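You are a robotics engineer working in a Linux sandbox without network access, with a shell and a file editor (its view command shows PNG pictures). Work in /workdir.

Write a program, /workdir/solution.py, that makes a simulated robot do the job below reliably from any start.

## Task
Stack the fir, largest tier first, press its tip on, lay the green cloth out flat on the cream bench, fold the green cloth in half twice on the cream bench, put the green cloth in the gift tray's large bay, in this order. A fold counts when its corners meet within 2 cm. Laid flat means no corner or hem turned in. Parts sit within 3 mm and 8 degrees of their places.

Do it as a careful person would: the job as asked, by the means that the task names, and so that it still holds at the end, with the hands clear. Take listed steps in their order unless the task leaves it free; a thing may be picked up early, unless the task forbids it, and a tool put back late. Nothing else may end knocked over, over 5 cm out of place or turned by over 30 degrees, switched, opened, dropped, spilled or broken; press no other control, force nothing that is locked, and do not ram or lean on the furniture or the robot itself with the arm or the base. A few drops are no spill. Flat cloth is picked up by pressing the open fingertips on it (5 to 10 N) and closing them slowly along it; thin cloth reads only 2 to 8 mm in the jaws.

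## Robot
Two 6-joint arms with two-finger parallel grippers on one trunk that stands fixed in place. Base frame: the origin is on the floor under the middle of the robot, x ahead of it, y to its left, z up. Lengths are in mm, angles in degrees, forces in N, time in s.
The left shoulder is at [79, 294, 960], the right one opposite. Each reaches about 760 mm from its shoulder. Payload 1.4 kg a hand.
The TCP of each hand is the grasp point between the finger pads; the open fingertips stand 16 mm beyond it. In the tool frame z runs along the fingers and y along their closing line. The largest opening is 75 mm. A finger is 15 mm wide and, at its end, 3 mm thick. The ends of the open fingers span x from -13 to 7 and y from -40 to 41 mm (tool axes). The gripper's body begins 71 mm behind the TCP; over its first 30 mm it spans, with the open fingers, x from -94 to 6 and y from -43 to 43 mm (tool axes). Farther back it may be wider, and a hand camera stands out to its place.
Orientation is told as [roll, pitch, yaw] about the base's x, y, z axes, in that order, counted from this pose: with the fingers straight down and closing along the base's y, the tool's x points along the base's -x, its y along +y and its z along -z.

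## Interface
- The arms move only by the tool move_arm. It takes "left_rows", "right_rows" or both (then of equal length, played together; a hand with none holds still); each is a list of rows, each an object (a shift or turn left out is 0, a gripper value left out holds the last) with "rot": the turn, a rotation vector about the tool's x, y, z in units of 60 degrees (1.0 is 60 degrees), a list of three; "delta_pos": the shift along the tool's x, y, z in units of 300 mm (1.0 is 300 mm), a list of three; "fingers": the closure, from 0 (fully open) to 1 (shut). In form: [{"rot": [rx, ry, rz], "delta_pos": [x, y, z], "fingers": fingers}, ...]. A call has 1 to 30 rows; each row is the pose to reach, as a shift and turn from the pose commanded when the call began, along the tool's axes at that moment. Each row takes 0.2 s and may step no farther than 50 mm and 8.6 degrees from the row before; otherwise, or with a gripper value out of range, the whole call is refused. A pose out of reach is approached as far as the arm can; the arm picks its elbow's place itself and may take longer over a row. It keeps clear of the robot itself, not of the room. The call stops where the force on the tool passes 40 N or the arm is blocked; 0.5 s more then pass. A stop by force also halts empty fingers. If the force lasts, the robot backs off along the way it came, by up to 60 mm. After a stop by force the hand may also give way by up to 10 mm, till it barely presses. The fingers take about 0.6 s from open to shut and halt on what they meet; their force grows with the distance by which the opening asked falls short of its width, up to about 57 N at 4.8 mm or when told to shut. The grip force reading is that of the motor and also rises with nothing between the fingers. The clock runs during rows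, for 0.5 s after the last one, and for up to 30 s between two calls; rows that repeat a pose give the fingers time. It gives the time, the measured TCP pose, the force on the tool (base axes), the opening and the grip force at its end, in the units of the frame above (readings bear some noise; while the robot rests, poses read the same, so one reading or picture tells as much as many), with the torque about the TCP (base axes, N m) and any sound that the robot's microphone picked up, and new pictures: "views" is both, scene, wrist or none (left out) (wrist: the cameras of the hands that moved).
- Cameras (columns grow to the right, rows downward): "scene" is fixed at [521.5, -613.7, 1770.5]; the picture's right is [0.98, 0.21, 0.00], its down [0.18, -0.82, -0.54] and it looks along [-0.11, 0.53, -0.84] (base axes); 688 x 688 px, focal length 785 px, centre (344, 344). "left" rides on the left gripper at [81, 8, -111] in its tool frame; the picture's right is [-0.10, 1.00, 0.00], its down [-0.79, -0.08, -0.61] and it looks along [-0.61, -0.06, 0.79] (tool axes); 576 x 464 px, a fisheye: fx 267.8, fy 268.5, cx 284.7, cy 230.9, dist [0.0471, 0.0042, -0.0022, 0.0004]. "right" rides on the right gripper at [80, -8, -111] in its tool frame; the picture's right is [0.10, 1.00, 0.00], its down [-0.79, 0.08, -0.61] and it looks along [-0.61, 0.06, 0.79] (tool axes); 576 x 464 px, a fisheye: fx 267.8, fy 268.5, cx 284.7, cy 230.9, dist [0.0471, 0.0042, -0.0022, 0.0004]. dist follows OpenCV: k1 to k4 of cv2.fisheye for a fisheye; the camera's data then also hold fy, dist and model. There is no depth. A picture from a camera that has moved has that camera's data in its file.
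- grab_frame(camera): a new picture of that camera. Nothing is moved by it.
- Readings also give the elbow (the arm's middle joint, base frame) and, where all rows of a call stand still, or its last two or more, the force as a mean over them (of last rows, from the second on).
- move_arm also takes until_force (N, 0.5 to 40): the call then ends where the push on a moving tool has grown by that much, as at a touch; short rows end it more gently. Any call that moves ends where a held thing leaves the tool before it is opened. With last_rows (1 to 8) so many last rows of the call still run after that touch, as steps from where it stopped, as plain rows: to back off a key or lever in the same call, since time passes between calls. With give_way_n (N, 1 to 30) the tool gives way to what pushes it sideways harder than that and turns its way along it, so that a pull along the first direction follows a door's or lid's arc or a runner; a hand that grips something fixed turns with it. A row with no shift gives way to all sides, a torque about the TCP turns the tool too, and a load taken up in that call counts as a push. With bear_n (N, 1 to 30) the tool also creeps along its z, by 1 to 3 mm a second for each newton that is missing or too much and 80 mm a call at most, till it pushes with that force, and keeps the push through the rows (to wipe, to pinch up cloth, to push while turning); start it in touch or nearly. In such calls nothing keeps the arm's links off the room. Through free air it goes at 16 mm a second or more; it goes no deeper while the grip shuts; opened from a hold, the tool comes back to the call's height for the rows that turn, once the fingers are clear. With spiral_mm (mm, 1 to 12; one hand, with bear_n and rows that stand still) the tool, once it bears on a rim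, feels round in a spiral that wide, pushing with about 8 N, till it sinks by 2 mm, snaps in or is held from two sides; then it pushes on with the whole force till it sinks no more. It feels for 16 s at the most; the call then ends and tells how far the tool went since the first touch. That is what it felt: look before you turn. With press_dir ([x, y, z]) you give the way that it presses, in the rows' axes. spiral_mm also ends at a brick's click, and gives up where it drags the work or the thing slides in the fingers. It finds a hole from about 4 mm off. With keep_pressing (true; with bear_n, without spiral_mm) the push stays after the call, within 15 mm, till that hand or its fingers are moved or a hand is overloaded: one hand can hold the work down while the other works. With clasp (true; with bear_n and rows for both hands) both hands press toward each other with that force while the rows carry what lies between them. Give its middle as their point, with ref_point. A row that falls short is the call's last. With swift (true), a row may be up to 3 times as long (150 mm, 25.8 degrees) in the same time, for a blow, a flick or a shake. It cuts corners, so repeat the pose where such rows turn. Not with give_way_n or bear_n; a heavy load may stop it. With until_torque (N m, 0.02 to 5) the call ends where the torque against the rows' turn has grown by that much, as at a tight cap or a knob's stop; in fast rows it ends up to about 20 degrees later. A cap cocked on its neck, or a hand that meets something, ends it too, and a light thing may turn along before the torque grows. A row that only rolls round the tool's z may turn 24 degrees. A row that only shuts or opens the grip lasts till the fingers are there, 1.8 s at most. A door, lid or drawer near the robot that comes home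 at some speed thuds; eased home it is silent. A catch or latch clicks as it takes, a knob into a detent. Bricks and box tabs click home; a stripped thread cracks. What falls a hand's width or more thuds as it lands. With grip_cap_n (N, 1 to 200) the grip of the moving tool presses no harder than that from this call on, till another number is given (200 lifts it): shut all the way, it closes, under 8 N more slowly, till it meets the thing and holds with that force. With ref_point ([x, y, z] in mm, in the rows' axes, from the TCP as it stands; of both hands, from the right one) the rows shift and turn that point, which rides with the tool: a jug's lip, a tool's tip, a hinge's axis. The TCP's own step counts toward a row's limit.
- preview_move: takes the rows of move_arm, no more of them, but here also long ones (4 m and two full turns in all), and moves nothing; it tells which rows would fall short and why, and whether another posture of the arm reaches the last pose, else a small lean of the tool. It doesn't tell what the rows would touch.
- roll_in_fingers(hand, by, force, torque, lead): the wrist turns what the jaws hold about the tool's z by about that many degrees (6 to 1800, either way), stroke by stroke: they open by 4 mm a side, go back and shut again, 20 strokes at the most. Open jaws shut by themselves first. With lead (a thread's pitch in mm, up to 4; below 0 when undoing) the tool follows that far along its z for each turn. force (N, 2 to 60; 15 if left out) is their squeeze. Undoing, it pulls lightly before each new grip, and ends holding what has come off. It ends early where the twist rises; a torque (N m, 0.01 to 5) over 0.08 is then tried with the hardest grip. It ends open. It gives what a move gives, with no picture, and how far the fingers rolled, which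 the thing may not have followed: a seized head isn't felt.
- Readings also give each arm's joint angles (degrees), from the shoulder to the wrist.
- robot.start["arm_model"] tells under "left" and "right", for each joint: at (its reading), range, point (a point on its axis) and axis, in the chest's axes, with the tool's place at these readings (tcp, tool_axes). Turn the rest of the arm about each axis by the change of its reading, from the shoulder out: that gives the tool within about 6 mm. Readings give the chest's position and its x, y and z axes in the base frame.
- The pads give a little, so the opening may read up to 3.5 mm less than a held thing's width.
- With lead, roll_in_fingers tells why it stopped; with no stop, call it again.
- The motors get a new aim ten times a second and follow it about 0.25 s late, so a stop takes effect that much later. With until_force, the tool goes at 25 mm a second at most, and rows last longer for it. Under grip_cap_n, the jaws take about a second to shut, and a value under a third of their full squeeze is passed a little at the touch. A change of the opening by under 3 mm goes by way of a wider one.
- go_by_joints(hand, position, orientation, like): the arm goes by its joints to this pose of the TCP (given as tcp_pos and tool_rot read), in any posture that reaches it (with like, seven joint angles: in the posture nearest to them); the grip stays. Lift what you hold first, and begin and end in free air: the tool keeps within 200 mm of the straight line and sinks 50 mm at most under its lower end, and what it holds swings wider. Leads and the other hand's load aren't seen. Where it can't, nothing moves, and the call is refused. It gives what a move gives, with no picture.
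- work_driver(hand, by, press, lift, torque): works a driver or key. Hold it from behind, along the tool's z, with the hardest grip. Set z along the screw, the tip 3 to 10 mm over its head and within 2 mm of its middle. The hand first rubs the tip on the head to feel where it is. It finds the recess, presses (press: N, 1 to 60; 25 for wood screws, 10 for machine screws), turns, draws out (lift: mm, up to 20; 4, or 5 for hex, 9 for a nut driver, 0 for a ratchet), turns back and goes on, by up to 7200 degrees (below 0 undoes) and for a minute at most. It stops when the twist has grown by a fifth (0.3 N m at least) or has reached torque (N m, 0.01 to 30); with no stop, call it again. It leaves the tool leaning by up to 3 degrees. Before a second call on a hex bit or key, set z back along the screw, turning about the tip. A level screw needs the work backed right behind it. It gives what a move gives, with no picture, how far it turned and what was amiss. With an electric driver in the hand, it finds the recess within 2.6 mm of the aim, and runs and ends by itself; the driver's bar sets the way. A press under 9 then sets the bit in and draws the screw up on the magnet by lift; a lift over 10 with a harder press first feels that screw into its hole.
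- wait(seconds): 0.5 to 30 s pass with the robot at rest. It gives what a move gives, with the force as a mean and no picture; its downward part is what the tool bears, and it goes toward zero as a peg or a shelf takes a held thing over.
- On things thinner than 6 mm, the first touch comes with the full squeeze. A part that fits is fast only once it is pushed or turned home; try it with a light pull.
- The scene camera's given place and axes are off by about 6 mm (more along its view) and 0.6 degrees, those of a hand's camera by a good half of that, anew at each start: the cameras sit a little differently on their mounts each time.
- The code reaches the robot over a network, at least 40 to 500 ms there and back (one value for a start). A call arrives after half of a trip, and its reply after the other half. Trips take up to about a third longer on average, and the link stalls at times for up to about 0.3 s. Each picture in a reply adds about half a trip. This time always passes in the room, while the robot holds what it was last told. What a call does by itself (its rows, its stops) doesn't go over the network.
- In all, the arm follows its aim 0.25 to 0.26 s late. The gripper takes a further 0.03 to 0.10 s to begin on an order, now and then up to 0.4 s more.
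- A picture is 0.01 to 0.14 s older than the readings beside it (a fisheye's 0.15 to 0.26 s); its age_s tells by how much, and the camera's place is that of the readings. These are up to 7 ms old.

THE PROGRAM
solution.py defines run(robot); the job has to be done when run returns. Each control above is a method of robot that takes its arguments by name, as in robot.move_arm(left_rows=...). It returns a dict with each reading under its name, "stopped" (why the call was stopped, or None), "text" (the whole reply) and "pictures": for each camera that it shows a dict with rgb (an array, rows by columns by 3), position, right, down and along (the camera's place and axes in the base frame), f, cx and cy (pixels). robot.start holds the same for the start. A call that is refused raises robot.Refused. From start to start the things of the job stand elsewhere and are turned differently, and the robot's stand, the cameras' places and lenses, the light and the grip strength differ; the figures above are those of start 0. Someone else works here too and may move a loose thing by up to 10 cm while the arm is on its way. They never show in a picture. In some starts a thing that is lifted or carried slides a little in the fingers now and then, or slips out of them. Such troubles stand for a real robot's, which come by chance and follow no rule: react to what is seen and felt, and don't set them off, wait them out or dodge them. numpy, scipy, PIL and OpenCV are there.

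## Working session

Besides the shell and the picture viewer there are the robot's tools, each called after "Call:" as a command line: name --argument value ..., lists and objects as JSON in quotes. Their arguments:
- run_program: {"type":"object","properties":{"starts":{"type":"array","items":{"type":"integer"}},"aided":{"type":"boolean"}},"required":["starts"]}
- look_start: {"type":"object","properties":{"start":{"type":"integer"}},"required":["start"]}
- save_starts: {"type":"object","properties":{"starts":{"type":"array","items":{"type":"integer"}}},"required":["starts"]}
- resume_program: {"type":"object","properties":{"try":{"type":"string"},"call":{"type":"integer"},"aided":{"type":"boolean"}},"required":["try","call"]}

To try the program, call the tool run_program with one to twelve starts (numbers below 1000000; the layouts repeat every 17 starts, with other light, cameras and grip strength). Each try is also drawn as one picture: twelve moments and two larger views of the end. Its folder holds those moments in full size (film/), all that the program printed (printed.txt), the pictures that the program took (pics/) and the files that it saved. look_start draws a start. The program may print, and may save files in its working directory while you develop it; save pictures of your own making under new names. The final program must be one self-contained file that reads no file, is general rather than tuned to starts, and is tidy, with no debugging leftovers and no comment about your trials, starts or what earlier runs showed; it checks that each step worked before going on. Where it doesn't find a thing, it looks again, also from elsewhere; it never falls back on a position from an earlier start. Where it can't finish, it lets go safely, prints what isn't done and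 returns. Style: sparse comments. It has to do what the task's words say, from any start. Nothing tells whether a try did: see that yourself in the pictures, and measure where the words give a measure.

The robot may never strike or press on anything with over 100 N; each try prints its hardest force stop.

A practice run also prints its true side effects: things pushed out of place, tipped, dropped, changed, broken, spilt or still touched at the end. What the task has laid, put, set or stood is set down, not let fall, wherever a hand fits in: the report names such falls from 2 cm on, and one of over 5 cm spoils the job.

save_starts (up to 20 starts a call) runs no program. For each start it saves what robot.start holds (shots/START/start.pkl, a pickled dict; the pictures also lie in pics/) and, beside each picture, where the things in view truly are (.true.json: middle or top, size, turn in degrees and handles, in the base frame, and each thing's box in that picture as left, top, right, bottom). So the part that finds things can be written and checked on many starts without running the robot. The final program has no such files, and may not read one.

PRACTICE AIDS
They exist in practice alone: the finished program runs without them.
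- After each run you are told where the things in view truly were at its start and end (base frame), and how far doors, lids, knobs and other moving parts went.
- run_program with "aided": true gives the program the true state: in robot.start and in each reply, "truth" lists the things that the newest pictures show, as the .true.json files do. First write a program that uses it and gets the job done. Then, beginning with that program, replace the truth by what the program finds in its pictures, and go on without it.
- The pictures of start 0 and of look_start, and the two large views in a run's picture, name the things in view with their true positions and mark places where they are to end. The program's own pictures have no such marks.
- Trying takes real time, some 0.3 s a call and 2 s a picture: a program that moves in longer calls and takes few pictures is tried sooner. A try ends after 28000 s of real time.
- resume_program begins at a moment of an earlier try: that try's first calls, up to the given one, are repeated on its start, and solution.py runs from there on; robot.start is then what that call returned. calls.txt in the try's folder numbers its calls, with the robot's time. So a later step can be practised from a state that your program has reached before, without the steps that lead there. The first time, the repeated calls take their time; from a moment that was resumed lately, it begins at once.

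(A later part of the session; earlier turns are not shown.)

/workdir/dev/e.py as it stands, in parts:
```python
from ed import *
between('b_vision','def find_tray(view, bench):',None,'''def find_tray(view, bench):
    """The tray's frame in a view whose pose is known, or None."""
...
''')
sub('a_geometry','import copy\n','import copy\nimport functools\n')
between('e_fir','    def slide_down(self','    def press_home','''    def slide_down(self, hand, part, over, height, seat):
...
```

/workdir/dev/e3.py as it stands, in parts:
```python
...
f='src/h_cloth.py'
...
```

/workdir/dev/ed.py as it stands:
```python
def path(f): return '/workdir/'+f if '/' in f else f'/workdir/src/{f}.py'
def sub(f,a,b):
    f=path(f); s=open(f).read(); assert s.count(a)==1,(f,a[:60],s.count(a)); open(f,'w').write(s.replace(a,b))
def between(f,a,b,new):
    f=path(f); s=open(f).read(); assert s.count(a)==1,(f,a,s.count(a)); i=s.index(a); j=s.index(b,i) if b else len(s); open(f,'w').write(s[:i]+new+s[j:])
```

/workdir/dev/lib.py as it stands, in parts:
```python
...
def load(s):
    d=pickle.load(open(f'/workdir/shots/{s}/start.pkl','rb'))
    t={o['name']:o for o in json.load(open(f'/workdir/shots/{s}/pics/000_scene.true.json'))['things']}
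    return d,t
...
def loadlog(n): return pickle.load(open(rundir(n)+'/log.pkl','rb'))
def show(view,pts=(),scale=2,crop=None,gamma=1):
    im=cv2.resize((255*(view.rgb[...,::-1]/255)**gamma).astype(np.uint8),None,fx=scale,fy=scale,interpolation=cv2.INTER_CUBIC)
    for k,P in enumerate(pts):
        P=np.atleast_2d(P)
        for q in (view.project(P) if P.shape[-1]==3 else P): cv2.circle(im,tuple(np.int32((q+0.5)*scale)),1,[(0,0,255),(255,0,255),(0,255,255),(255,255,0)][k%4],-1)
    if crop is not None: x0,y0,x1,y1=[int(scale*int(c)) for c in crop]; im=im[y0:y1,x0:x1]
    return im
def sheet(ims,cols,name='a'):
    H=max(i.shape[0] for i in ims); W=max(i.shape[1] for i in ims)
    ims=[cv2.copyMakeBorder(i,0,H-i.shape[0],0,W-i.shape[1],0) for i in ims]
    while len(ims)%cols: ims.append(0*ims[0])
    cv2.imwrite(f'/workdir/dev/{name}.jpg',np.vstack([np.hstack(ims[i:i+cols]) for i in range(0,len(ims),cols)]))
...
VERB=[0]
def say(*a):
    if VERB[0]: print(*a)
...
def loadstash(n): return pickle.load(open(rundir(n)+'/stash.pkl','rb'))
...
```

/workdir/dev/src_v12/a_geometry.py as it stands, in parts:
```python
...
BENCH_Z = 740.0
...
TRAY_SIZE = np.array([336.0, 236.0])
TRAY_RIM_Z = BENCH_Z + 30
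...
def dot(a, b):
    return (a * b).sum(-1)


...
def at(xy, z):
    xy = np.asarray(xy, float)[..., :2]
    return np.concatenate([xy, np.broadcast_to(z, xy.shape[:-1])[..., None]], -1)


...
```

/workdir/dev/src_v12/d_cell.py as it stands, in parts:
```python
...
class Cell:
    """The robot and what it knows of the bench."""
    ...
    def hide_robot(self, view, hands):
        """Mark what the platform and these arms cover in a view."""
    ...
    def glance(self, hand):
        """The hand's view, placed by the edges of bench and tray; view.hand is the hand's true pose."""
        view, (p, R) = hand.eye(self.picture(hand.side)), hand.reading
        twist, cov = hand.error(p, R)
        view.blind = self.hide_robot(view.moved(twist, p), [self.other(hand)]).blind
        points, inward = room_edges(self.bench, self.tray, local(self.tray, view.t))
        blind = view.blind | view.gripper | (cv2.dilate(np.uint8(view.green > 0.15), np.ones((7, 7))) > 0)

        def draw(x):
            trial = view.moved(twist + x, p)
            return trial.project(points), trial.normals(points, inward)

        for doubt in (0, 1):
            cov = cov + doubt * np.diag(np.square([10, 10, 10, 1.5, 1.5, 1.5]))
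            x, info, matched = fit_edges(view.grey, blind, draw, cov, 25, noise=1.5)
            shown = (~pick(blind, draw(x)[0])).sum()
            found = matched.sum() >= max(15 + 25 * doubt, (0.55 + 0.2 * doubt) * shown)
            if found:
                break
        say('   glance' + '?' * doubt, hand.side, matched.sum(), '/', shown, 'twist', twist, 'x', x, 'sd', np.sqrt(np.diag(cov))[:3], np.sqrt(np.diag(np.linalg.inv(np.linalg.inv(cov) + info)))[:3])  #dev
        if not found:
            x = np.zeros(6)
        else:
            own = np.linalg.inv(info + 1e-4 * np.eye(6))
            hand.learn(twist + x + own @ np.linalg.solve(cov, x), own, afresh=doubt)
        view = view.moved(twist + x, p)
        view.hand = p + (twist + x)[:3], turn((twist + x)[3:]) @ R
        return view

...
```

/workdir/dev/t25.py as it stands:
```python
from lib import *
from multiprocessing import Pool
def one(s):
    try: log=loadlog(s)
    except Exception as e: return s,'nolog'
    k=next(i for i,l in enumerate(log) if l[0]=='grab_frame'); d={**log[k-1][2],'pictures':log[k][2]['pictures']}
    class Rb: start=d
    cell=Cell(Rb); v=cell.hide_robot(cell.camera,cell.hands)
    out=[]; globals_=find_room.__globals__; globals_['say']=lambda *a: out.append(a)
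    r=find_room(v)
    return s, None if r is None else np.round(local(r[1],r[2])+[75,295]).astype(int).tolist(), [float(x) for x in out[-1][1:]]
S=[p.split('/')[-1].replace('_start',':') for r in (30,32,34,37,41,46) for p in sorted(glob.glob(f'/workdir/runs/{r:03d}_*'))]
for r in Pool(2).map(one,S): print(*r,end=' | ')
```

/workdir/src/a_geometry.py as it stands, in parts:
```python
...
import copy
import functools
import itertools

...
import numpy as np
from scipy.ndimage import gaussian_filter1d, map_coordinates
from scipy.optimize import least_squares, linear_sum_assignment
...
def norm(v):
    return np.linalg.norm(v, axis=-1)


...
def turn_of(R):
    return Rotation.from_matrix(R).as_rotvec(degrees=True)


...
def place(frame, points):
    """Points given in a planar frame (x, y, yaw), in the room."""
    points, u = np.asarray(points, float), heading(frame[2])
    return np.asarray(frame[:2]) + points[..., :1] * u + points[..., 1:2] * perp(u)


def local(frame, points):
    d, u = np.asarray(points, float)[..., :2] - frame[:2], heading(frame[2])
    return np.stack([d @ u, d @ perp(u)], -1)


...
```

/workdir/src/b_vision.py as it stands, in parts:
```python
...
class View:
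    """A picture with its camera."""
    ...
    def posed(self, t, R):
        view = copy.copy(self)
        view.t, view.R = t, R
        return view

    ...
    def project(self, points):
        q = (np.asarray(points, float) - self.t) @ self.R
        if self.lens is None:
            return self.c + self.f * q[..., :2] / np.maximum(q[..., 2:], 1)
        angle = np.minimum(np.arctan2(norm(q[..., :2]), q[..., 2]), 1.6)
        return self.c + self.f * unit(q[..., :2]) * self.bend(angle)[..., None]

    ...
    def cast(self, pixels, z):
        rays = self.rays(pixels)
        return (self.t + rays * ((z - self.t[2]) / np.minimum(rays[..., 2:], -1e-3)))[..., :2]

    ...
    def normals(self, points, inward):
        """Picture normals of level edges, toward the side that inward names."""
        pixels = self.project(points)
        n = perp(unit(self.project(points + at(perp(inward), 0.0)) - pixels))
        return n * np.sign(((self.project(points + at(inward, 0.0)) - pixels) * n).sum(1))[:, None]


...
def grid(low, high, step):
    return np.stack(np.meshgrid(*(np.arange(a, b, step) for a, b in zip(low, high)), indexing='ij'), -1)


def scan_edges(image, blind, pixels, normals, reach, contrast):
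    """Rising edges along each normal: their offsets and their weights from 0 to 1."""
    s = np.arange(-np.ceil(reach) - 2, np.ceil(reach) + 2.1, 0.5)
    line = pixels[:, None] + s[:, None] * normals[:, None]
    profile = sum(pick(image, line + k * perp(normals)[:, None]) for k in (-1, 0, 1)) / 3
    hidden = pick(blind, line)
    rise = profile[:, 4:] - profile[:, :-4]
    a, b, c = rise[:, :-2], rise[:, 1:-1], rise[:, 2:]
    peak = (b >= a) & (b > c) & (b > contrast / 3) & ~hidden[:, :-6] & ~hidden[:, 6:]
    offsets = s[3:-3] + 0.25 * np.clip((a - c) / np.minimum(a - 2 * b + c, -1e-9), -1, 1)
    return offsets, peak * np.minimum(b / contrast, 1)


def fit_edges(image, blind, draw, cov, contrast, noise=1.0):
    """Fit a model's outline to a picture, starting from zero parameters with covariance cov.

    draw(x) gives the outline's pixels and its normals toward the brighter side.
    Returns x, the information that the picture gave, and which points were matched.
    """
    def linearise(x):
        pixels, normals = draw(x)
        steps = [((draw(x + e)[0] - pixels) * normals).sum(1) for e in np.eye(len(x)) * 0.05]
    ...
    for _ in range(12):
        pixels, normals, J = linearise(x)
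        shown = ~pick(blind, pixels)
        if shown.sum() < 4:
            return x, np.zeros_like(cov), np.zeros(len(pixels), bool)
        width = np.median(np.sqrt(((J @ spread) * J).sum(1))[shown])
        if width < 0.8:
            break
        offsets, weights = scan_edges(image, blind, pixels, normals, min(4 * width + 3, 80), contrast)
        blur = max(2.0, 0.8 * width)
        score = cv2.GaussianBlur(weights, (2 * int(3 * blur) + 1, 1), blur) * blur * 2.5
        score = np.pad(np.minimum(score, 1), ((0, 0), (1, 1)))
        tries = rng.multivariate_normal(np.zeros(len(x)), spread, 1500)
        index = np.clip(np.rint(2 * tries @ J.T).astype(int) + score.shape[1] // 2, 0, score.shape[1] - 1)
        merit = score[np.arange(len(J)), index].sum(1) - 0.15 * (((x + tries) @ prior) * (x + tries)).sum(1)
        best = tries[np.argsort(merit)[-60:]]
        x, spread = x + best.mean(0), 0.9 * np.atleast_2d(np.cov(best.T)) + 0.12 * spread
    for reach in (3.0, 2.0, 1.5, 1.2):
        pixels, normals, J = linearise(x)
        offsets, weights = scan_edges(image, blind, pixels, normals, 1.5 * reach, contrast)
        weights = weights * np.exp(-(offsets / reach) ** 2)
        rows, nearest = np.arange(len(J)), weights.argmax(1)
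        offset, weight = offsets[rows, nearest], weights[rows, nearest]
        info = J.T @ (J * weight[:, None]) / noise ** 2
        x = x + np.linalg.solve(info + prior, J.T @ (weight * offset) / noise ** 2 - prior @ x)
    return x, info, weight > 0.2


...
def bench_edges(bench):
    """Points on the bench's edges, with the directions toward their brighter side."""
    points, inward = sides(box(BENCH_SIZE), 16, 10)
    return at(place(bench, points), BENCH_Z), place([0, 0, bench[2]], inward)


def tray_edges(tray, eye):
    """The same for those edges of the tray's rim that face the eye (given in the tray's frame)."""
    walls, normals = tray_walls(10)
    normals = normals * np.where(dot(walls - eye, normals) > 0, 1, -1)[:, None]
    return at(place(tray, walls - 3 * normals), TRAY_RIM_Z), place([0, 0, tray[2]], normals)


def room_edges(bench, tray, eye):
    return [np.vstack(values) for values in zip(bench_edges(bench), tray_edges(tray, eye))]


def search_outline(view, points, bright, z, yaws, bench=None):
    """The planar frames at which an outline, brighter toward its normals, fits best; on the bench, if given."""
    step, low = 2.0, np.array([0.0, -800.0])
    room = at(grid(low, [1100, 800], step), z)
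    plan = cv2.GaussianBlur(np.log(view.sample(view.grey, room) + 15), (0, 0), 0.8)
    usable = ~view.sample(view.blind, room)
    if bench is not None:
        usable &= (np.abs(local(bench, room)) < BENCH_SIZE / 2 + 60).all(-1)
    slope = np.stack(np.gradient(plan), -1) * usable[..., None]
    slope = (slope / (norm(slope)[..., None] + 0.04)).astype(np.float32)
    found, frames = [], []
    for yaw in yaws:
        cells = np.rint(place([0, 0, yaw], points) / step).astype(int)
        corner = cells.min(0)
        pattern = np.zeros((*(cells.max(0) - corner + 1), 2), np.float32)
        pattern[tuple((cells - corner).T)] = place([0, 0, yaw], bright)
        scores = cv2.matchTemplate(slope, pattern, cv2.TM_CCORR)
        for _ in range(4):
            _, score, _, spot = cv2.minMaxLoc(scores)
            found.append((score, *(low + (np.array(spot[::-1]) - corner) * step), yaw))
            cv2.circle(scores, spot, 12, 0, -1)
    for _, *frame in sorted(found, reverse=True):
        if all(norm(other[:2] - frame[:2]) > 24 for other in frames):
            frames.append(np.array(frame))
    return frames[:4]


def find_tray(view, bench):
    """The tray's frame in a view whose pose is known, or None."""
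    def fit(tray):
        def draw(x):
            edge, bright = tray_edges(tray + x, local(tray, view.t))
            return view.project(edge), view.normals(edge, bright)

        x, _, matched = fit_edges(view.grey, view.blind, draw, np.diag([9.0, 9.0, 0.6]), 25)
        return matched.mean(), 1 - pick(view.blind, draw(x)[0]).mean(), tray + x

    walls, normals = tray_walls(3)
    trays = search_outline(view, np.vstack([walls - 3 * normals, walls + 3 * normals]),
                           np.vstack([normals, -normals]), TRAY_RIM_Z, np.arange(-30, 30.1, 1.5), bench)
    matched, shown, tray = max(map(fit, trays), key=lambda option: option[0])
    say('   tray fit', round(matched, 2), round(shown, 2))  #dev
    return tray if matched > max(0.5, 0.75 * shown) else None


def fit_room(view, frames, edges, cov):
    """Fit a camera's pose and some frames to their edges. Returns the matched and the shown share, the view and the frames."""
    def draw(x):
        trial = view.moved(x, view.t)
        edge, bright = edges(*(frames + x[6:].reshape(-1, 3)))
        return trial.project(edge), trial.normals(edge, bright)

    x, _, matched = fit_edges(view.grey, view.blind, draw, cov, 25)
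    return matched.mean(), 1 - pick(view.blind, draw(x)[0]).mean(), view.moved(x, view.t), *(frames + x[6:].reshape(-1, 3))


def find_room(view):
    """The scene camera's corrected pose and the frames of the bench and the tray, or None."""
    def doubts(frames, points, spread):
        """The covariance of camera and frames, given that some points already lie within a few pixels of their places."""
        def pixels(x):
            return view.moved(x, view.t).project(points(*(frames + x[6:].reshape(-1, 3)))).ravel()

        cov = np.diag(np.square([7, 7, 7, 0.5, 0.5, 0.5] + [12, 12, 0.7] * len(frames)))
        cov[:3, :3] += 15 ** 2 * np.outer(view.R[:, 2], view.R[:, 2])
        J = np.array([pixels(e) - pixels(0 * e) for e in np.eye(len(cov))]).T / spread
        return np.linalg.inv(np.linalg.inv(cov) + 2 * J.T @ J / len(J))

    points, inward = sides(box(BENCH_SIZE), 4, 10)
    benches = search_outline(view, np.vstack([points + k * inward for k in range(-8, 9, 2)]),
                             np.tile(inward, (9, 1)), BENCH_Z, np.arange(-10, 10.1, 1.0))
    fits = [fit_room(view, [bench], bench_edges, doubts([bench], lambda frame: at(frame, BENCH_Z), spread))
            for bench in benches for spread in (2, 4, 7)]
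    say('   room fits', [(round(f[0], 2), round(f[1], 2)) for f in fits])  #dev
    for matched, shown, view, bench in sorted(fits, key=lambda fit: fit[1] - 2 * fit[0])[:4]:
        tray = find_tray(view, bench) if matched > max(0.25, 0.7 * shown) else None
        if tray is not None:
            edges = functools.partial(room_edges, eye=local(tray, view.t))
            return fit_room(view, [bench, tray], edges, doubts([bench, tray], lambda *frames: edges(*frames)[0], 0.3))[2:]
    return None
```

```bash
cd /workdir; cat dev/xlib.py dev/devtail.py dev/last.sh dev/t23.py; sed -n '225,260p' runs/046_start81/calls.txt | cut -c1-150
```

```text
CAMS = {0: [521.5, -613.7, 1770.5], 1: [372.6, -1211.0, 1659.7], 2: [624.9, -1571.3, 1806.6], 3: [464.9, -1012.9, 1949.3], 4: [541.3, 654.4, 1662.6], 5: [495.0, 741.3, 1519.6], 6: [213.9, -777.4, 1666.1], 7: [552.3, 870.9, 1549.3], 8: [58.1, 837.9, 1484.3], 9: [291.2, -887.2, 1470.5], 10: [572.0, 682.7, 1718.8], 11: [458.2, -754.1, 1652.9], 12: [675.0, 655.3, 1686.7], 13: [506.8, 692.4, 1680.7], 14: [335.0, -895.3, 1414.1], 15: [661.9, -830.5, 1424.7], 16: [613.0, 672.9, 1626.8], 22: [85.1, -712.2, 1690.9], 39: [486.9, -1230.2, 1707.0], 56: [-91.2, -1307.6, 2136.5], 73: [-97.4, -837.8, 1449.9], 90: [569.4, -1301.0, 1577.3], 107: [-257.2, -1306.9, 2057.9], 124: [-84.1, -1197.5, 1610.6], 141: [-38.8, -874.2, 1444.6], 158: [-80.6, -831.1, 1473.8], 175: [273.8, -999.3, 1409.9], 192: [446.2, -939.5, 1515.1]}
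def start_no(robot):
    return min(CAMS, key=lambda s: norm(np.array(CAMS[s]) - robot.start['pictures']['scene']['position']))
def setup(robot, hands=('left', 'right')):
    cell = Cell(robot); cell.learn_room()
    g = robot.truth['gift tray']; tg = np.array([*g['centre'][:2], 0]); cell.W = lambda p: place(cell.tray, local(tg, p))
    cell.post = cell.W(np.array(tg[:2]) + [-115, 50])
    for h in hands: cell.warm_up(getattr(cell, h))
    return cell
def look(cell, tag, aside=True):
    if aside: view = cell.overlook(cell.bench_points())
    else:
        cell.reply = {'pictures': {}}; view = View(cell.picture('scene')).posed(cell.camera.t, cell.camera.R)
    t = cell.robot.truth['green cloth']; P = cell.W(t['own_corners'])
    say('LOOK', tag, np.round(at(P, np.array(t['own_corners'])[:, 2])).astype(int).tolist(), t['lies_open'], t['top_z']); stash(cell, tag, view, corners=P)
    return P
def on_cloth(xy, z, R):
    return at(xy, z + 1) - lowest_corner(R) * [0.6 * (abs(R[2, 0]) > 0.05)] * [1, 1, 0] - lowest_corner(R) * UP, R
def jaws(cell, hand, stations, prefer=0):
    best = -1e9, None
    for flip in (90, -90):
        for lean in range(-25, 41, 5):
            poses = [on_cloth(xy, z, attitude(b + flip, lean)) for xy, z, b in stations]
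            spare = min(slack(hand.side, *hand.as_read(*pose)) for pose in poses)
            room = min(cell.clearance(hand, *pose, 75, alone=True) for pose in poses)
            merit = 0.4 * min(spare, 12) + 5 * min(spare, 0) + min(room, 15) - 0.15 * abs(lean - prefer)
            if merit > best[0]: best = merit, [R for _, R in poses], flip, lean, spare, room
    say('jaws', hand.side, best[2:])
    return best[1]
def hover(cell, hand, xy, R, gap=75):
    cell.travel(hand, *on_cloth(xy, BENCH_Z + 55, R), gap, views='wrist')
    stash(cell, 'hover', cell.glance(hand))
def pinch(cell, spots, gap, force, rows=6, shift=None):
    cell.follow({h: [(*on_cloth(xy, BENCH_Z + 35, R), gap)] for h, (xy, R) in spots.items()})
    aims = cell.press({h: on_cloth(xy, BENCH_Z, R) for h, (xy, R) in spots.items()}, force)
    cell.follow({h: [(*h.pushing(p + (0 if shift is None else t * at(shift[h], 0.)), R, force), gap * (1 - t)) for t in np.linspace(0, 1, rows + 1)[1:]] for h, (p, R) in aims.items()}, rest=1)
    say('PINCH', [h.width for h in spots])
def wrist(cell, hand, tag):
    view = hand.eye(cell.picture(hand.side)); view.hand = hand.pose; stash(cell, tag, view)
VAR = dict(y0=20, drapes=4, turn=20, most=95, gap=50, taut=0, reach=50, arc=0.42, over=29, less=6, mid=90, open=16,
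           land=[(-25, 75, 130), (8, 45, 140), (0, 14, 145)], draw=[(0, 4), (20, 6), (42, 10), (50, 70)],
           corner=45, depth=42, lean=-8, side=0, end=0)
def snap(C, tag):
    cell = C.cell; cell.reply = {'pictures': {}}; view = View(cell.picture('scene')).posed(cell.camera.t, cell.camera.R)
    t = cell.robot.truth.get('green cloth'); say('SNAP', tag, t and np.int32(t['own_corners']).tolist())
    stash(cell, tag, view, raw=np.mean([h.pose[0] for h in cell.hands if h.gap < 1] or [cell.right.pose[0]], 0), half=max(C.size) * .5 + 90)
def seen(cloth, view, tag='look'):
    cell = cloth.cell; t = cell.robot.truth.get('green cloth'); S = cloth.sheet; kw = {}
    say('SHEET', S.frame, [round(S.flap()[0])], np.round(norm(S.corners - np.roll(S.corners, -1, 0))), 'area', round(area(S.outline) / np.prod(S.size), 3))
    if t and 'gift tray' in cell.robot.truth:
        tg = np.array([*cell.robot.truth['gift tray']['centre'][:2], 0]); T = np.array(t['own_corners']); kw['corners'] = P = place(cell.tray, local(tg, T))
        say('TRUE', np.round(at(P, T[:, 2])).astype(int).tolist(), t['lies_open'], t['top_z'])
    if view.lens is not None: tag = 'close'
    stash(cell, tag, view, centre=S.frame[:2], polys=[S.corners], half=max(S.size) * 0.5 + 80, **kw)
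def peek(cloth, hand, tag):
    if VAR.get('peek'): wrist(cloth.cell, hand, tag)
def variant(C, name, *values):
    import zlib
    v = values[zlib.crc32((name + str(np.round(C.cell.robot.start['pictures']['scene']['position']))).encode()) // 7 % len(values)]
    say('NOTE', f'{name[:3]}={v}'); return v
def true_part(cell, part):
    t = cell.robot.truth.get('fir tip' if part is TIP else part.name.replace(' tier', ' fir tier'))
    if not t: return None
    tg = np.array([*cell.robot.truth['gift tray']['centre'][:2], 0])
    return at(place(cell.tray, local(tg, t['centre'])), t['centre'][2]), t['tilt']

import pickle, time, traceback
np.set_printoptions(precision=1, suppress=True, linewidth=250, legacy='1.25')
def say(*a):
    import re
    print(re.sub(r'\[ ', '[', re.sub(r'(?<=\S) +', ' ', ' '.join(map(str, a)))), file=open('say.txt', 'a'))
KNOWN = ('stopped', 'text', 'time_s', 'chest', 'truth', 'pictures', 'left_', 'right_', 'left joints', 'right joints')
def trace(cell, hand, n, options):
    r = cell.reply
    extra = {k: v for k, v in r.items() if not k.startswith(KNOWN)}
    say('  .', len(cell.robot.log) - 1, hand.side[0], 't', r['time_s'], 'n', n, hand.pose[0], 'e', hand.reading[0] - hand.aim[0], 'F', hand.force, 'w', hand.width, r['stopped'] or '', extra or '')
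class Spy:
    def __init__(self, robot):
        self.robot, self.start, self.Refused = robot, robot.start, robot.Refused
        if 'scene' not in robot.start['pictures']: self.start = {**robot.start, **{k: v for k, v in robot.grab_frame(camera='scene').items() if k in ('pictures', 'truth')}}
        self.log = [('start', {}, robot.start)]; self.truth = {}; self.keep(self.start); self.stash = []
    def keep(self, r):
        for o in r.get('truth') or []: self.truth[o['name']] = o
    def __getattr__(self, name):
        def call(**kw):
            r = getattr(self.robot, name)(**kw)
            self.log.append((name, kw, {**r, 'pictures': dict(r['pictures'])}))
            if r['pictures']: self.keep(r)
            return r
        return call
STEP = ['']
def step(name): STEP[0] = name; say('STEP', name)
def stash(cell, tag, view=None, **kw):
    cell.robot.stash.append(dict(tag=tag, step=STEP[0], call=len(cell.robot.log) - 1, bench=cell.bench, tray=cell.tray, **({} if view is None else dict(t=view.t, R=view.R, blind=np.packbits(view.blind), hand=getattr(view, 'hand', None))), **kw))
_run = globals().get('experiment') or run
def run(robot):
    spy = Spy(robot); t0 = time.process_time()
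    try:
        _run(spy)
    except Exception:
        say(traceback.format_exc()); print(traceback.format_exc().strip().split("\n")[-1][-80:])
    finally:
        say('cpu', time.process_time() - t0)
        pickle.dump(spy.log, open('log.pkl', 'wb')); pickle.dump(spy.stash, open('stash.pkl', 'wb'))
#!/bin/bash
cd /workdir/dev; d=$(ls ../runs | tail -1); n=$((10#${d:0:3})); echo $d; grep -h "PINCH\|TRUE\|SNAP\|Error\|Failed\|NOTE" ../runs/$d/say.txt | uniq | cut -c1-170; grep -A30 Traceback ../runs/$d/say.txt | grep -v "\^" | tail -7 | cut -c1-150; python3 film.py ${1:-300} ${2:-6} $n ${3:+-t $3}
from lib import *
ims=[]
for n in sys.argv[1:]:
    log=loadlog(n); S=loadstash(n)
    L=[st for st in S if st['step']=='p']
    for i,st in enumerate(L):
        if st['tag']!='in': continue
        for s in L[i-1:i+1]:
            v=stview(log,s); im=show(v,[],1,(130,20,450,300),0.7)
            cv2.putText(im,n+s['tag'],(3,12),0,.5,(0,0,255),1); ims.append(im)
sheet(ims,6)
225 486.9 s move_arm
226 489.1 s move_arm
227 490.6 s move_arm
228 492.1 s move_arm
229 498.1 s move_arm
230 502.7 s move_arm
231 504.5 s move_arm
232 506.0 s move_arm
233 508.3 s move_arm
234 510.6 s move_arm
235 512.8 s move_arm
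236 514.3 s move_arm
237 515.8 s move_arm
238 522.1 s move_arm
239 527.5 s move_arm
240 532.1 s move_arm
241 534.0 s move_arm
242 535.7 s move_arm
243 539.8 s move_arm
244 542.9 s move_arm
245 543.0 s grab_frame
246 546.5 s move_arm
247 549.8 s move_arm
248 555.2 s move_arm
249 560.6 s move_arm
250 564.3 s move_arm
251 566.1 s move_arm
252 567.8 s move_arm
253 571.9 s move_arm
254 574.9 s move_arm
255 575.1 s grab_frame
256 582.0 s move_arm
257 585.0 s move_arm
258 588.1 s move_arm
259 592.2 s move_arm
260 594.8 s move_arm
```

```bash
cd /workdir/dev; for s in 046_start81 046_start86 034_start42 041_start67; do grep -h '^room' ../runs/$s/say.txt; done; cat > t26.py <<'E'
from lib import *
VERB[0]=1
ims=[]
for s in sys.argv[1:]:
    log=loadlog(s); k=next(i for i,l in enumerate(log) if l[0]=='grab_frame'); d={**log[k-1][2],'pictures':log[k][2]['pictures']}
    class Rb: start=d
    cell=Cell(Rb); v=cell.hide_robot(cell.camera,cell.hands); VERB[0]=0
    r=find_room(v); c=r[0].project(at(r[2],760)); print(s,v.t,r[1],r[2])
    ims.append(show(v,[r[0].project(room_edges(r[1],r[2],local(r[2],v.t))[0])],scale=2,crop=(max(0,c[0]-170),max(0,c[1]-110),c[0]+170,c[1]+110)))
sheet(ims,2)
E
python3 t26.py 46:81 46:86 34:42 41:67
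```

```text
room [464. -9.8 0.1] [389.5 -305.1 0.2]
room [456.3 -59.4 0.1] [381.6 -354.5 0.1]
room [448.1 6.1 -0.2] [372.6 -288.7 -0.2]
room [461.9 -42.9 -0. ] [386.4 -338. -0. ]
46:81 [ 282.2 -921.2 1938.8] [469.1 -17.2   0.5] [ 391.9 -312.1    0.5]
46:86 [ 598.6 -969.3 1924.8] [461.8 -70.8   0.3] [ 383.4 -365.     0.2]
34:42 [  63.5  853.2 1464.1] [453.2  10.2  -0.7] [ 376.7 -271.8   -0.6]
41:67 [ 560.3 -753.1 1650.5] [464.8 -49.8   0.1] [ 385.4 -344.1   -0.1]
```

View /workdir/dev/a.jpg

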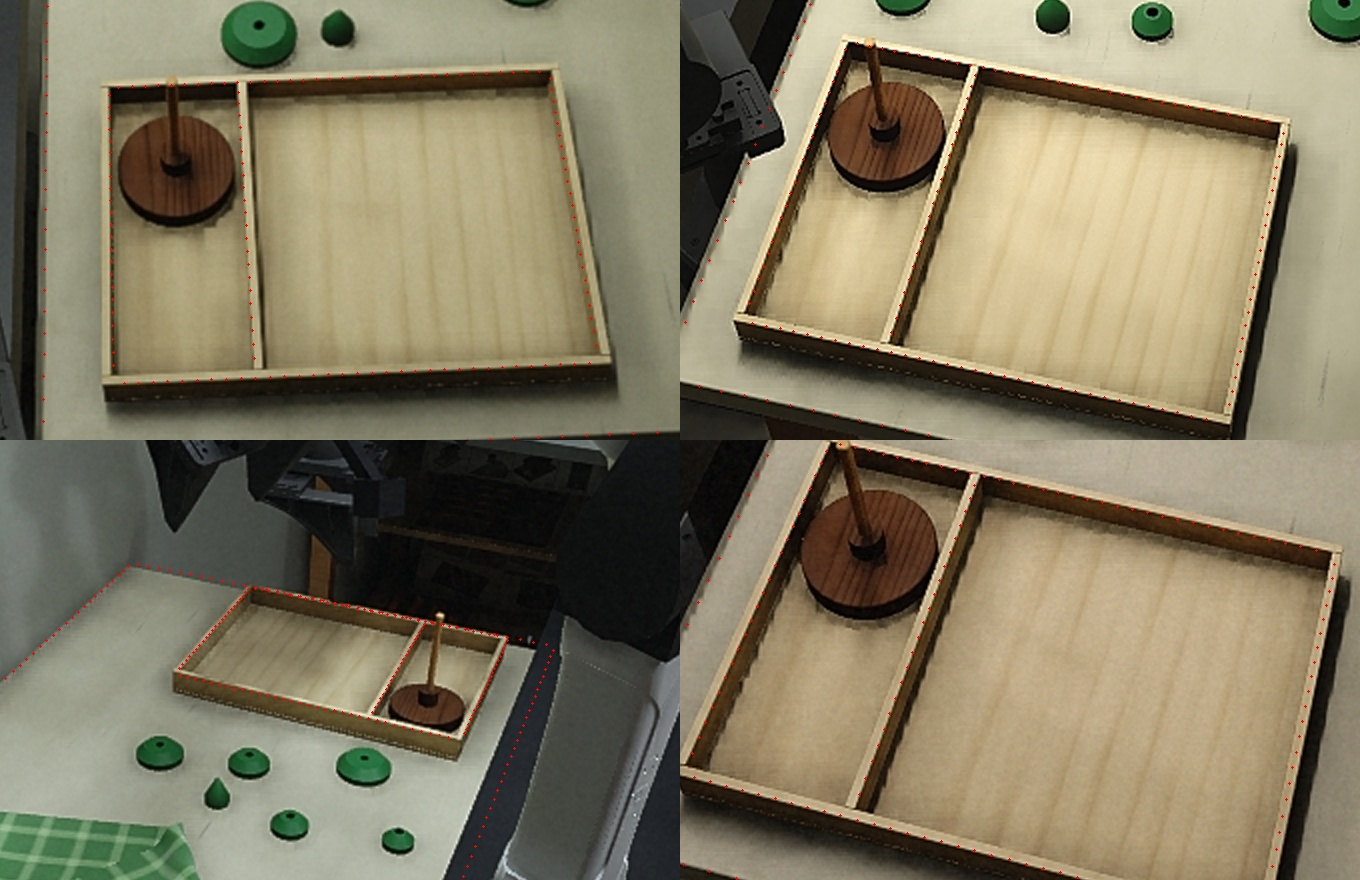

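```bash
cd /workdir/dev; python3 - <<'E'
from ed import *
sub('b_vision',"""            return fit_room(view, [bench, tray], edges, doubts([bench, tray], lambda *frames: edges(*frames)[0], 0.3))[2:]
""","""            fits = [fit_room(view, [bench, tray], edges, doubts([bench, tray], lambda *frames: at(frames[1], BENCH_Z), spread))
                    for spread in (0.5, 1, 1.5, 2, 3)]
            say('   joint', [round(f[0], 2) for f in fits])  #dev
            return max(fits, key=lambda fit: fit[0])[2:]
""")
E
sed -i 's/\[float(x) for x in out\[-1\]\[1:\]\]/[int(100*x) for x in out[-1][1]]/; s/^for r in Pool(2).map(one,S): print(\*r,end=.*/R=Pool(2).map(one,S)\nfor r in R:\n    if r[1] is None or max(map(abs,r[1]))>1 or np.ptp(r[2])>3: print(*r,end=" | ")\nprint(len(R))/' t25.py; time python3 t25.py
```

```text
030:27 [-4, 1] [98, 95, 96, 96, 96] | 032:36 [2, 1] [100, 100, 100, 100, 100] | 034:44 [-4, 1] [96, 96, 96, 97, 96] | 037:58 [2, 0] [93, 93, 93, 93, 93] | 037:64 [-4, 0] [89, 88, 93, 93, 89] | 041:58 [2, 0] [93, 93, 93, 93, 93] | 041:68 [2, 0] [100, 100, 100, 100, 100] | 046:81 [-5, 1] [98, 98, 98, 98, 98] | 72
real	3m39.184s
user	7m0.085s
sys	0m7.682s
```

```bash
cd /workdir/dev; python3 - <<'E'
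from lib import *
print(load(0)[1]['cream bench'])
ims=[]
for s in '46:81 30:27 34:44 37:64 46:85 41:70'.split():
    log=loadlog(s); k=next(i for i,l in enumerate(log) if l[0]=='grab_frame'); v=View(log[k][2]['pictures']['scene']); S=loadstash(s)[0]
    c=v.project(at(place(S['bench'],[0,-450]),740)); print(c)
    ims.append(show(v,[],scale=2,crop=(max(0,c[0]-200),max(0,c[1]-45),c[0]+130,c[1]+55),gamma=.6))
sheet(ims,2)
E
```

```text
{'name': 'cream bench', 'top': [507.0, 55.0, 740.0], 'size': [890.0, 570.0], 'yaw': -90.0}
[466.5 587.9]
[398.3 562.4]
[452.2 551. ]
[493.1 567. ]
[259.4 175.1]Traceback (most recent call last):
  File "<stdin>", line 5, in <module>
IndexError: list index out of range
```

View /workdir/dev/a.jpg

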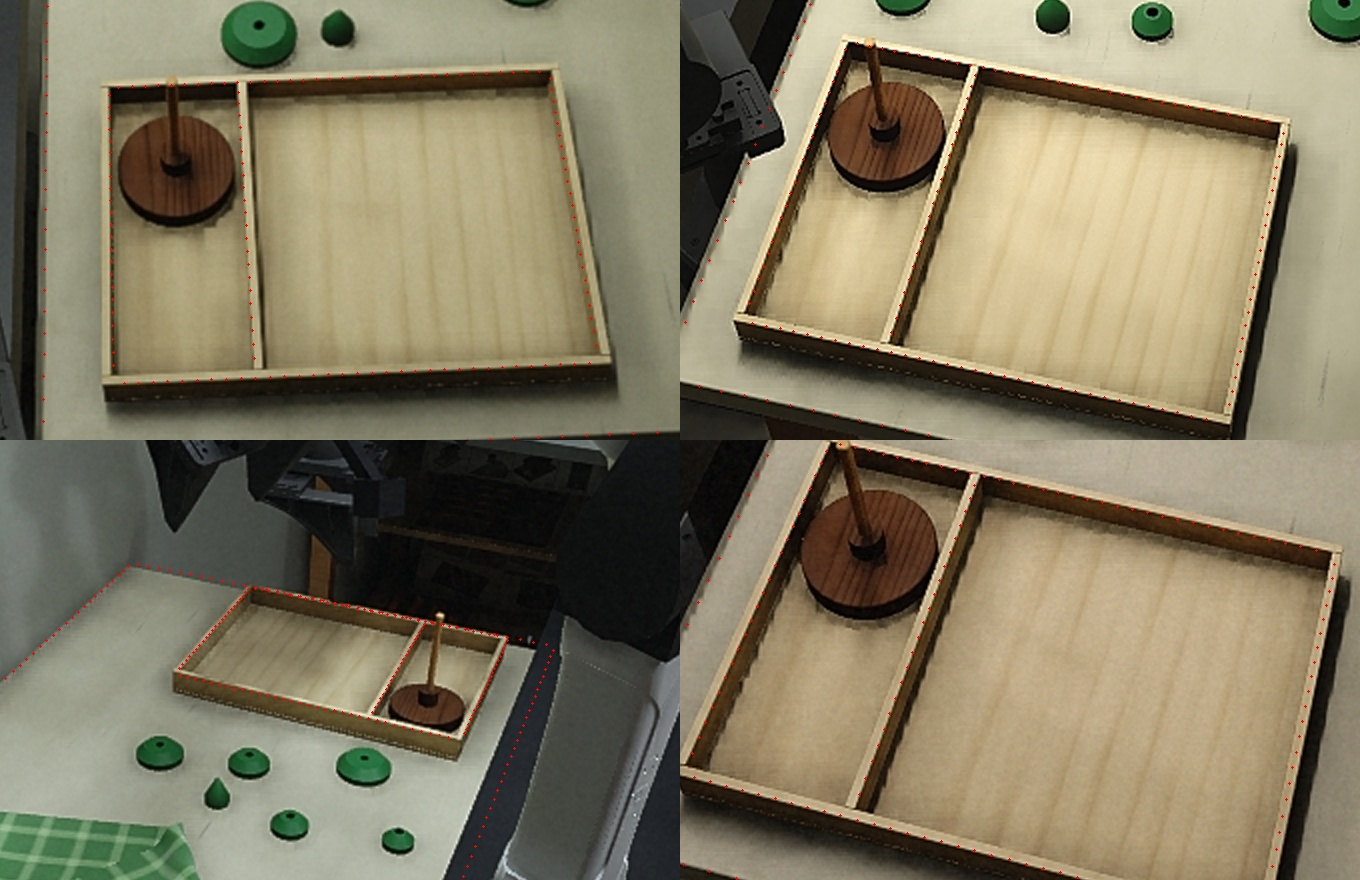

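```bash
cd /workdir/dev; cat > t27.py <<'E'
from lib import *
def resid(v,b,t):
    P,B=room_edges(b,t,local(t,v.t)); px=v.project(P); o,w=scan_edges(v.grey,v.blind,px,v.normals(P,B),5,25)
    w2=w*np.exp(-(o/4)**2); k=w2.argmax(1); o=o[np.arange(len(k)),k]; ok=w2.max(1)>.1
    cuts=np.r_[0,np.nonzero(norm(np.diff(B,axis=0))>.1)[0]+1,len(P)]
    return [(round(float(np.median(o[a:b][ok[a:b]])),1) if ok[a:b].any() else None) for a,b in zip(cuts,cuts[1:])]
for s in sys.argv[1:]:
    log=loadlog(s); k=next(i for i,l in enumerate(log) if l[0]=='grab_frame'); d={**log[k-1][2],'pictures':log[k][2]['pictures']}
    class Rb: start=d
    cell=Cell(Rb); v=cell.hide_robot(cell.camera,cell.hands)
    S=next(st for st in loadstash(s) if st['tag']=='look'); old=v.posed(S['t'],S['R'])
    print(s,'old',old.t-v.t,turn_of(old.R@v.R.T),resid(old,S['bench'],S['tray']))
    VERB[0]=1; r=find_room(v); VERB[0]=0
    print(s,'new',r[0].t-v.t,turn_of(r[0].R@v.R.T),resid(*r))
E
python3 t27.py 46:81 30:27 37:64 | sed 's/np.float64//g'
```

```text
46:81 old [ 2.1 -7.8  3. ] [0.4 0.2 0.3] [-0.0, 0.1, -0.0, 0.5, -0.0, 0.3, 0.1, 0.4, 0.1]
   room fits [((0.98), (1.0)), ((0.98), (1.0)), ((0.98), (1.0)), ((0.68), (1.0)), ((0.7), (1.0)), ((0.7), (1.0)), ((0.37), (0.7)), ((0.89), (1.0)), ((0.98), (1.0)), ((0.4), (1.0)), ((0.55), (1.0)), ((0.54), (1.0))]
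   tray fit 0.84 1.0
   joint [(0.98), (0.98), (0.98), (0.98), (0.98)]
46:81 new [ -2.5 -10.   13.9] [ 0.  -0.2  0.4] [0.0, 0.1, 0.1, 0.5, -0.3, 1.4, 0.3, 0.9, 0.0]
30:27 old [-2.1 -3.7 -2. ] [ 0.3 -0.1 -0.1] [-0.0, 0.2, -0.1, 0.4, -0.2, 0.6, 0.2, 0.2]
   room fits [((0.99), (1.0)), ((0.99), (1.0)), ((0.99), (1.0)), ((0.38), (0.69)), ((0.96), (1.0)), ((0.99), (1.0)), ((0.69), (1.0)), ((0.69), (1.0)), ((0.69), (1.0)), ((0.43), (1.0)), ((0.44), (1.0)), ((0.44), (1.0))]
   tray fit 0.84 1.0
   joint [(0.98), (0.95), (0.96), (0.96), (0.96)]
30:27 new [-3.5 -6.3  6.3] [ 0.  -0.3 -0. ] [0.0, 0.1, 0.1, 0.1, -0.2, 1.6, 0.3, 0.2]
37:64 old [-0.9  1.8 -0.6] [-0.1 -0.2  0.2] [-0.0, 0.1, -0.0, 0.5, -0.1, 0.2, 0.1, -0.1]
   room fits [((0.91), (0.95)), ((0.91), (0.95)), ((0.91), (0.95)), ((0.62), (0.97)), ((0.62), (0.97)), ((0.72), (0.96)), ((0.52), (0.99)), ((0.52), (0.99)), ((0.62), (0.97)), ((0.37), (0.68)), ((0.83), (0.93)), ((0.91), (0.95))]
   tray fit 0.87 1.0
   joint [(0.89), (0.88), (0.93), (0.93), (0.89)]
37:64 new [-3.7 -1.1  5.7] [-0.4 -0.5  0.3] [0.0, 0.2, 0.1, 0.7, -0.2, 1.0, 0.2, -0.3]
```

```bash
cd /workdir/dev; python3 - <<'E'
from ed import *
sub('b_vision',"for spread in (0.5, 1, 1.5, 2, 3)]","for spread in (0.5, 1, 2, 3)]")
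sub('b_vision',"""    matched, shown, tray = max(map(fit, trays), key=lambda option: option[0])
""","""    tray = max(map(fit, trays), key=lambda option: option[0])[2]
    # The edges of the walls' shadows fit nearly as well, a few millimetres aside.
    matched, shown, tray = max(map(fit, tray + at(grid([-6, -6], [7, 7], 6).reshape(-1, 2), 0.0)), key=lambda option: option[0])
""")
E
sed -i 's/>1 or np.ptp/>1 or np.ptp/' t25.py; time python3 t25.py
```

```text
030:27 [-3, 1] [96, 97, 95, 95] | 032:36 [2, 1] [100, 100, 100, 100] | 034:44 [-4, 1] [96, 96, 96, 96] | 037:58 [2, 0] [93, 93, 93, 93] | 037:64 [-4, 1] [93, 90, 94, 89] | 041:58 [2, 0] [93, 93, 93, 93] | 041:68 [2, 0] [100, 100, 100, 100] | 046:81 [-5, 1] [98, 98, 97, 98] | 046:89 [-5, 0] [89, 89, 89, 89] | 72
real	3m52.065s
user	7m25.696s
sys	0m6.533s
```

```bash
cd /workdir/dev; cat >> t27.py <<'E'
    P,B=room_edges(S['bench'],S['tray'],local(S['tray'],old.t)); Q,_=room_edges(r[1],r[2],local(S['tray'],old.t)); o=dot(r[0].project(Q)-old.project(P),old.normals(P,B))
    cuts=np.r_[0,np.nonzero(norm(np.diff(P,axis=0))>18)[0]+1,len(P)]; cuts=np.unique(np.r_[cuts,np.nonzero(norm(np.diff(B,axis=0))>.1)[0]+1])
    print([(round(o[a],1),round(o[b-1],1)) for a,b in zip(cuts,cuts[1:])])
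    c=old.project(at(S['tray'],760)); ims=globals().get('ims',[])
    ims+=[show(v,[old.project(P),r[0].project(Q)],scale=6,crop=(q[0]-40,q[1]-25,q[0]+40,q[1]+25),gamma=.7) for q in old.project(at(place(S['tray'],[[-190,-50],[-65,-50],[165,-50]]),765))]
sheet(ims,3)
E
python3 t27.py 46:81 30:27 | sed 's/np.float64//g' | grep '^\[('
```

```text
[((-0.4), (0.3)), ((-0.6), (0.4)), ((0.2), (-0.5)), ((0.6), (4.3)), ((0.1), (0.2)), ((-1.1), (-1.2)), ((-0.3), (-0.1)), ((-0.2), (-0.7)), ((0.3), (-0.2))]
[((-0.2), (0.2)), ((-0.5), (0.5)), ((0.1), (-0.4)), ((0.1), (2.9)), ((0.1), (0.0)), ((-0.7), (-0.9)), ((-0.2), (0.0)), ((0.0), (-0.4)), ((-0.1), (0.2))]
```

View /workdir/dev/a.jpg

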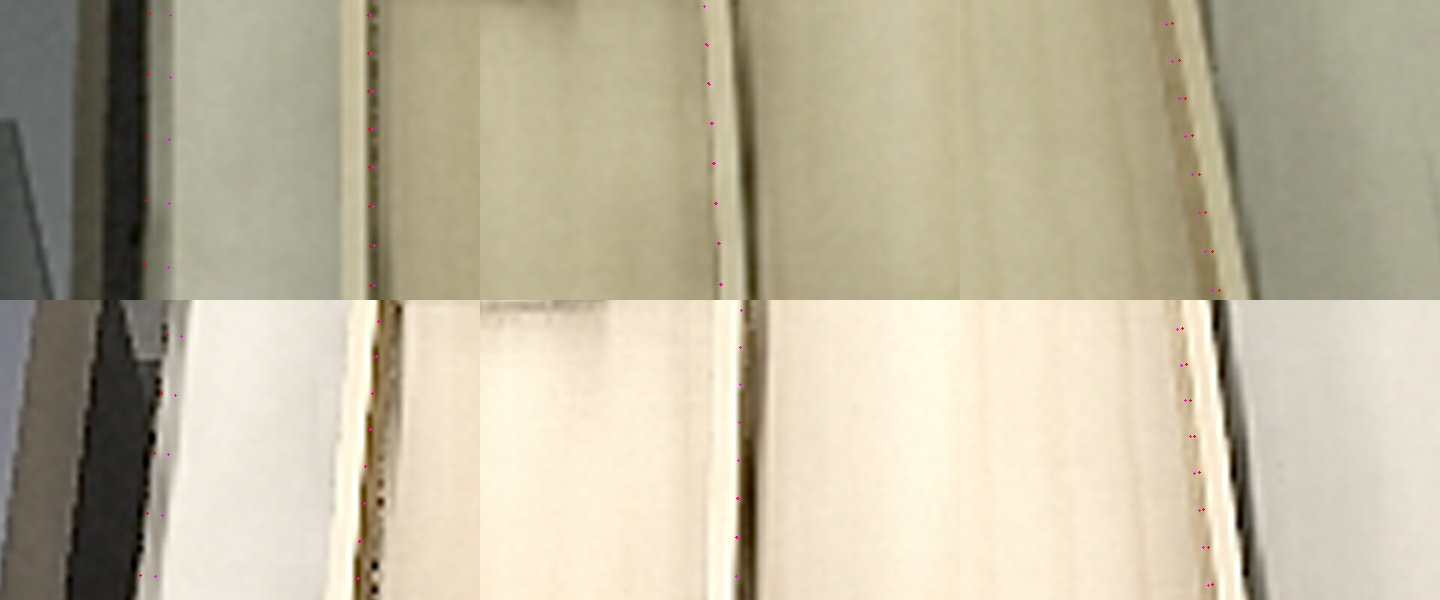

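```bash
cd /workdir/dev; python3 - <<'E'
from ed import *
sub('b_vision',"""    tray = max(map(fit, trays), key=lambda option: option[0])[2]
    # The edges of the walls' shadows fit nearly as well, a few millimetres aside.
    matched, shown, tray = max(map(fit, tray + at(grid([-6, -6], [7, 7], 6).reshape(-1, 2), 0.0)), key=lambda option: option[0])
""","""    matched, shown, tray = max(map(fit, trays), key=lambda option: option[0])
""")
between('b_vision',"    for matched, shown, view, bench in sorted(fits","    return None\n",'''    for matched, shown, fitted, bench in sorted(fits, key=lambda fit: fit[1] - 2 * fit[0])[:4]:
        tray = find_tray(fitted, bench) if matched > max(0.25, 0.7 * shown) else None
        if tray is None:
            continue
        # The bench alone may fit a shadow's edge as well as its own, so both are fitted anew together.
        edges, fits = functools.partial(room_edges, eye=local(tray, view.t)), []
        for start, spread in itertools.product((view, fitted), (0.5, 1, 2, 3)):
            frames = [at(start.cast(fitted.project(at(frame, BENCH_Z)), BENCH_Z), frame[2]) for frame in (bench, tray)]
            fits.append(fit_room(start, frames, edges, doubts(frames, lambda *frames: at(frames, BENCH_Z), spread)))
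        say('   joint', [round(f[0], 2) for f in fits])  #dev
        return max(fits, key=lambda fit: fit[0])[2:]
''')
E
sed -i 's/ or np.ptp(r\[2\])>3//' t25.py; time python3 t25.py
```

```text
030:22 [2, 0] [64, 64, 64, 64, 64, 64, 64, 64] | 030:27 [-4, 1] [97, 97, 96, 95, 94, 99, 99, 99] | 032:36 [2, 1] [100, 100, 100, 100, 100, 100, 100, 100] | 034:42 [1, 9] [75, 75, 76, 76, 78, 76, 75, 76] | 034:44 [-4, 1] [96, 96, 95, 96, 96, 96, 96, 96] | 037:58 [2, 0] [93, 93, 93, 93, 93, 93, 93, 93] | 037:64 [-4, 1] [90, 90, 90, 90, 94, 94, 94, 94] | 041:58 [2, 0] [93, 93, 93, 93, 93, 93, 93, 93] | 041:68 [2, 0] [100, 100, 100, 100, 100, 100, 100, 100] | 046:81 [-5, 1] [98, 98, 98, 97, 98, 98, 98, 98] | 046:89 [-5, 0] [89, 89, 89, 89, 85, 89, 89, 89] | 72
real	4m13.055s
user	8m8.029s
sys	0m6.861s
```

```bash
cd /workdir/dev; python3 - <<'E'
from ed import *
between('b_vision',"    for matched, shown, fitted, bench in sorted(fits","    return None\n",'''    for matched, shown, view, bench in sorted(fits, key=lambda fit: fit[1] - 2 * fit[0])[:4]:
        tray = find_tray(view, bench) if matched > max(0.25, 0.7 * shown) else None
        if tray is not None:
            fits = [fit_room(view, [bench, tray], room_edges(view, bench, tray),
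                             doubts([bench, tray], lambda _, frame: at(frame, BENCH_Z), spread)) for spread in (0.5, 1, 1.5, 2, 3)]
            say('   joint', [round(f[0], 2) for f in fits])  #dev
            return max(fits, key=lambda fit: fit[0])[2:]
''')
between('b_vision',"def room_edges","def search_outline",'''def room_edges(view, bench, tray):
    """A function that gives, for frames near these, the edges of bench and tray that face a view."""
    eye, over = local(tray, view.t), view.cast(view.project(bench_edges(bench)[0]), TRAY_RIM_Z)
    clear = (np.abs(local(tray, over)) > TRAY_SIZE / 2 + 15).any(1)
    return lambda bench, tray: [np.vstack([a[clear], b]) for a, b in zip(bench_edges(bench), tray_edges(tray, eye))]


''')
sub('b_vision',"    eye, over = local(tray, view.t), view.cast(view.project(bench_edges(bench)[0]), TRAY_RIM_Z)\n","""    eye, points = local(tray, view.t), local(tray, bench_edges(bench)[0])
    over = points + (eye - points) * (TRAY_RIM_Z - BENCH_Z) / (view.t[2] - BENCH_Z)
""")
sub('b_vision',"np.abs(local(tray, over)) > TRAY_SIZE","np.abs(over) > TRAY_SIZE")
sub('d_cell',"room_edges(self.bench, self.tray, local(self.tray, view.t))","room_edges(view, self.bench, self.tray)(self.bench, self.tray)")
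sub('a_geometry',"import functools\n","")
sub('a_geometry',"import gaussian_filter1d, map_coordinates","import gaussian_filter1d, map_coordinates, maximum_filter1d")
sub('b_vision','''def scan_edges(image, blind, pixels, normals, reach, contrast):
    """Rising edges along each normal: their offsets and their weights from 0 to 1."""''','''def scan_edges(image, blind, pixels, normals, reach, contrast, apart):
    """Rising edges along each normal, with no far stronger one so many pixels apart: their offsets and weights from 0 to 1."""''')
sub('b_vision',"np.arange(-np.ceil(reach) - 2, np.ceil(reach) + 2.1, 0.5)","np.arange(-np.ceil(reach + apart) - 2, np.ceil(reach + apart) + 2.1, 0.5)")
sub('b_vision',"    offsets = s[3:-3]","    peak &= b > 0.75 * maximum_filter1d(b, 4 * apart + 1)\n    offsets = s[3:-3]")
sub('b_vision',"contrast, noise=1.0):","contrast, noise=1.0, apart=0):")
sub('b_vision',"80), contrast)","80), contrast, apart)")
sub('b_vision',"1.5 * reach, contrast)","1.5 * reach, contrast, apart)")
sub('b_vision',"x, _, matched = fit_edges(view.grey, view.blind, draw, cov, 25)","x, _, matched = fit_edges(np.sqrt(view.grey), view.blind, draw, cov, 1.1, apart=5)")
E
grep -n "scan_edges\|room_edges" ../src/*.py | cut -c1-140; sed -i 's/^S=\[p.split/S=sys.argv[1:] or [p.split/' t25.py; time python3 t25.py 30:27 34:42 34:44 37:64 46:81 46:89 46:85 41:70 30:22 41:67
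```

```text
../src/b_vision.py:76:def scan_edges(image, blind, pixels, normals, reach, contrast, apart):
../src/b_vision.py:112:        offsets, weights = scan_edges(image, blind, pixels, normals, min(4 * width + 3, 80), contrast, apart)
../src/b_vision.py:123:        offsets, weights = scan_edges(image, blind, pixels, normals, 1.5 * reach, contrast, apart)
../src/b_vision.py:153:def room_edges(view, bench, tray):
../src/b_vision.py:238:            fits = [fit_room(view, [bench, tray], room_edges(view, bench, tray),
../src/d_cell.py:168:        points, inward = room_edges(view, self.bench, self.tray)(self.bench, self.tray)
34:44 [-4, 1] [92, 91, 89, 90, 92] | 46:85 [2, 0] [97, 97, 97, 97, 97] | 10
real	0m41.808s
user	1m15.711s
sys	0m1.020s
```

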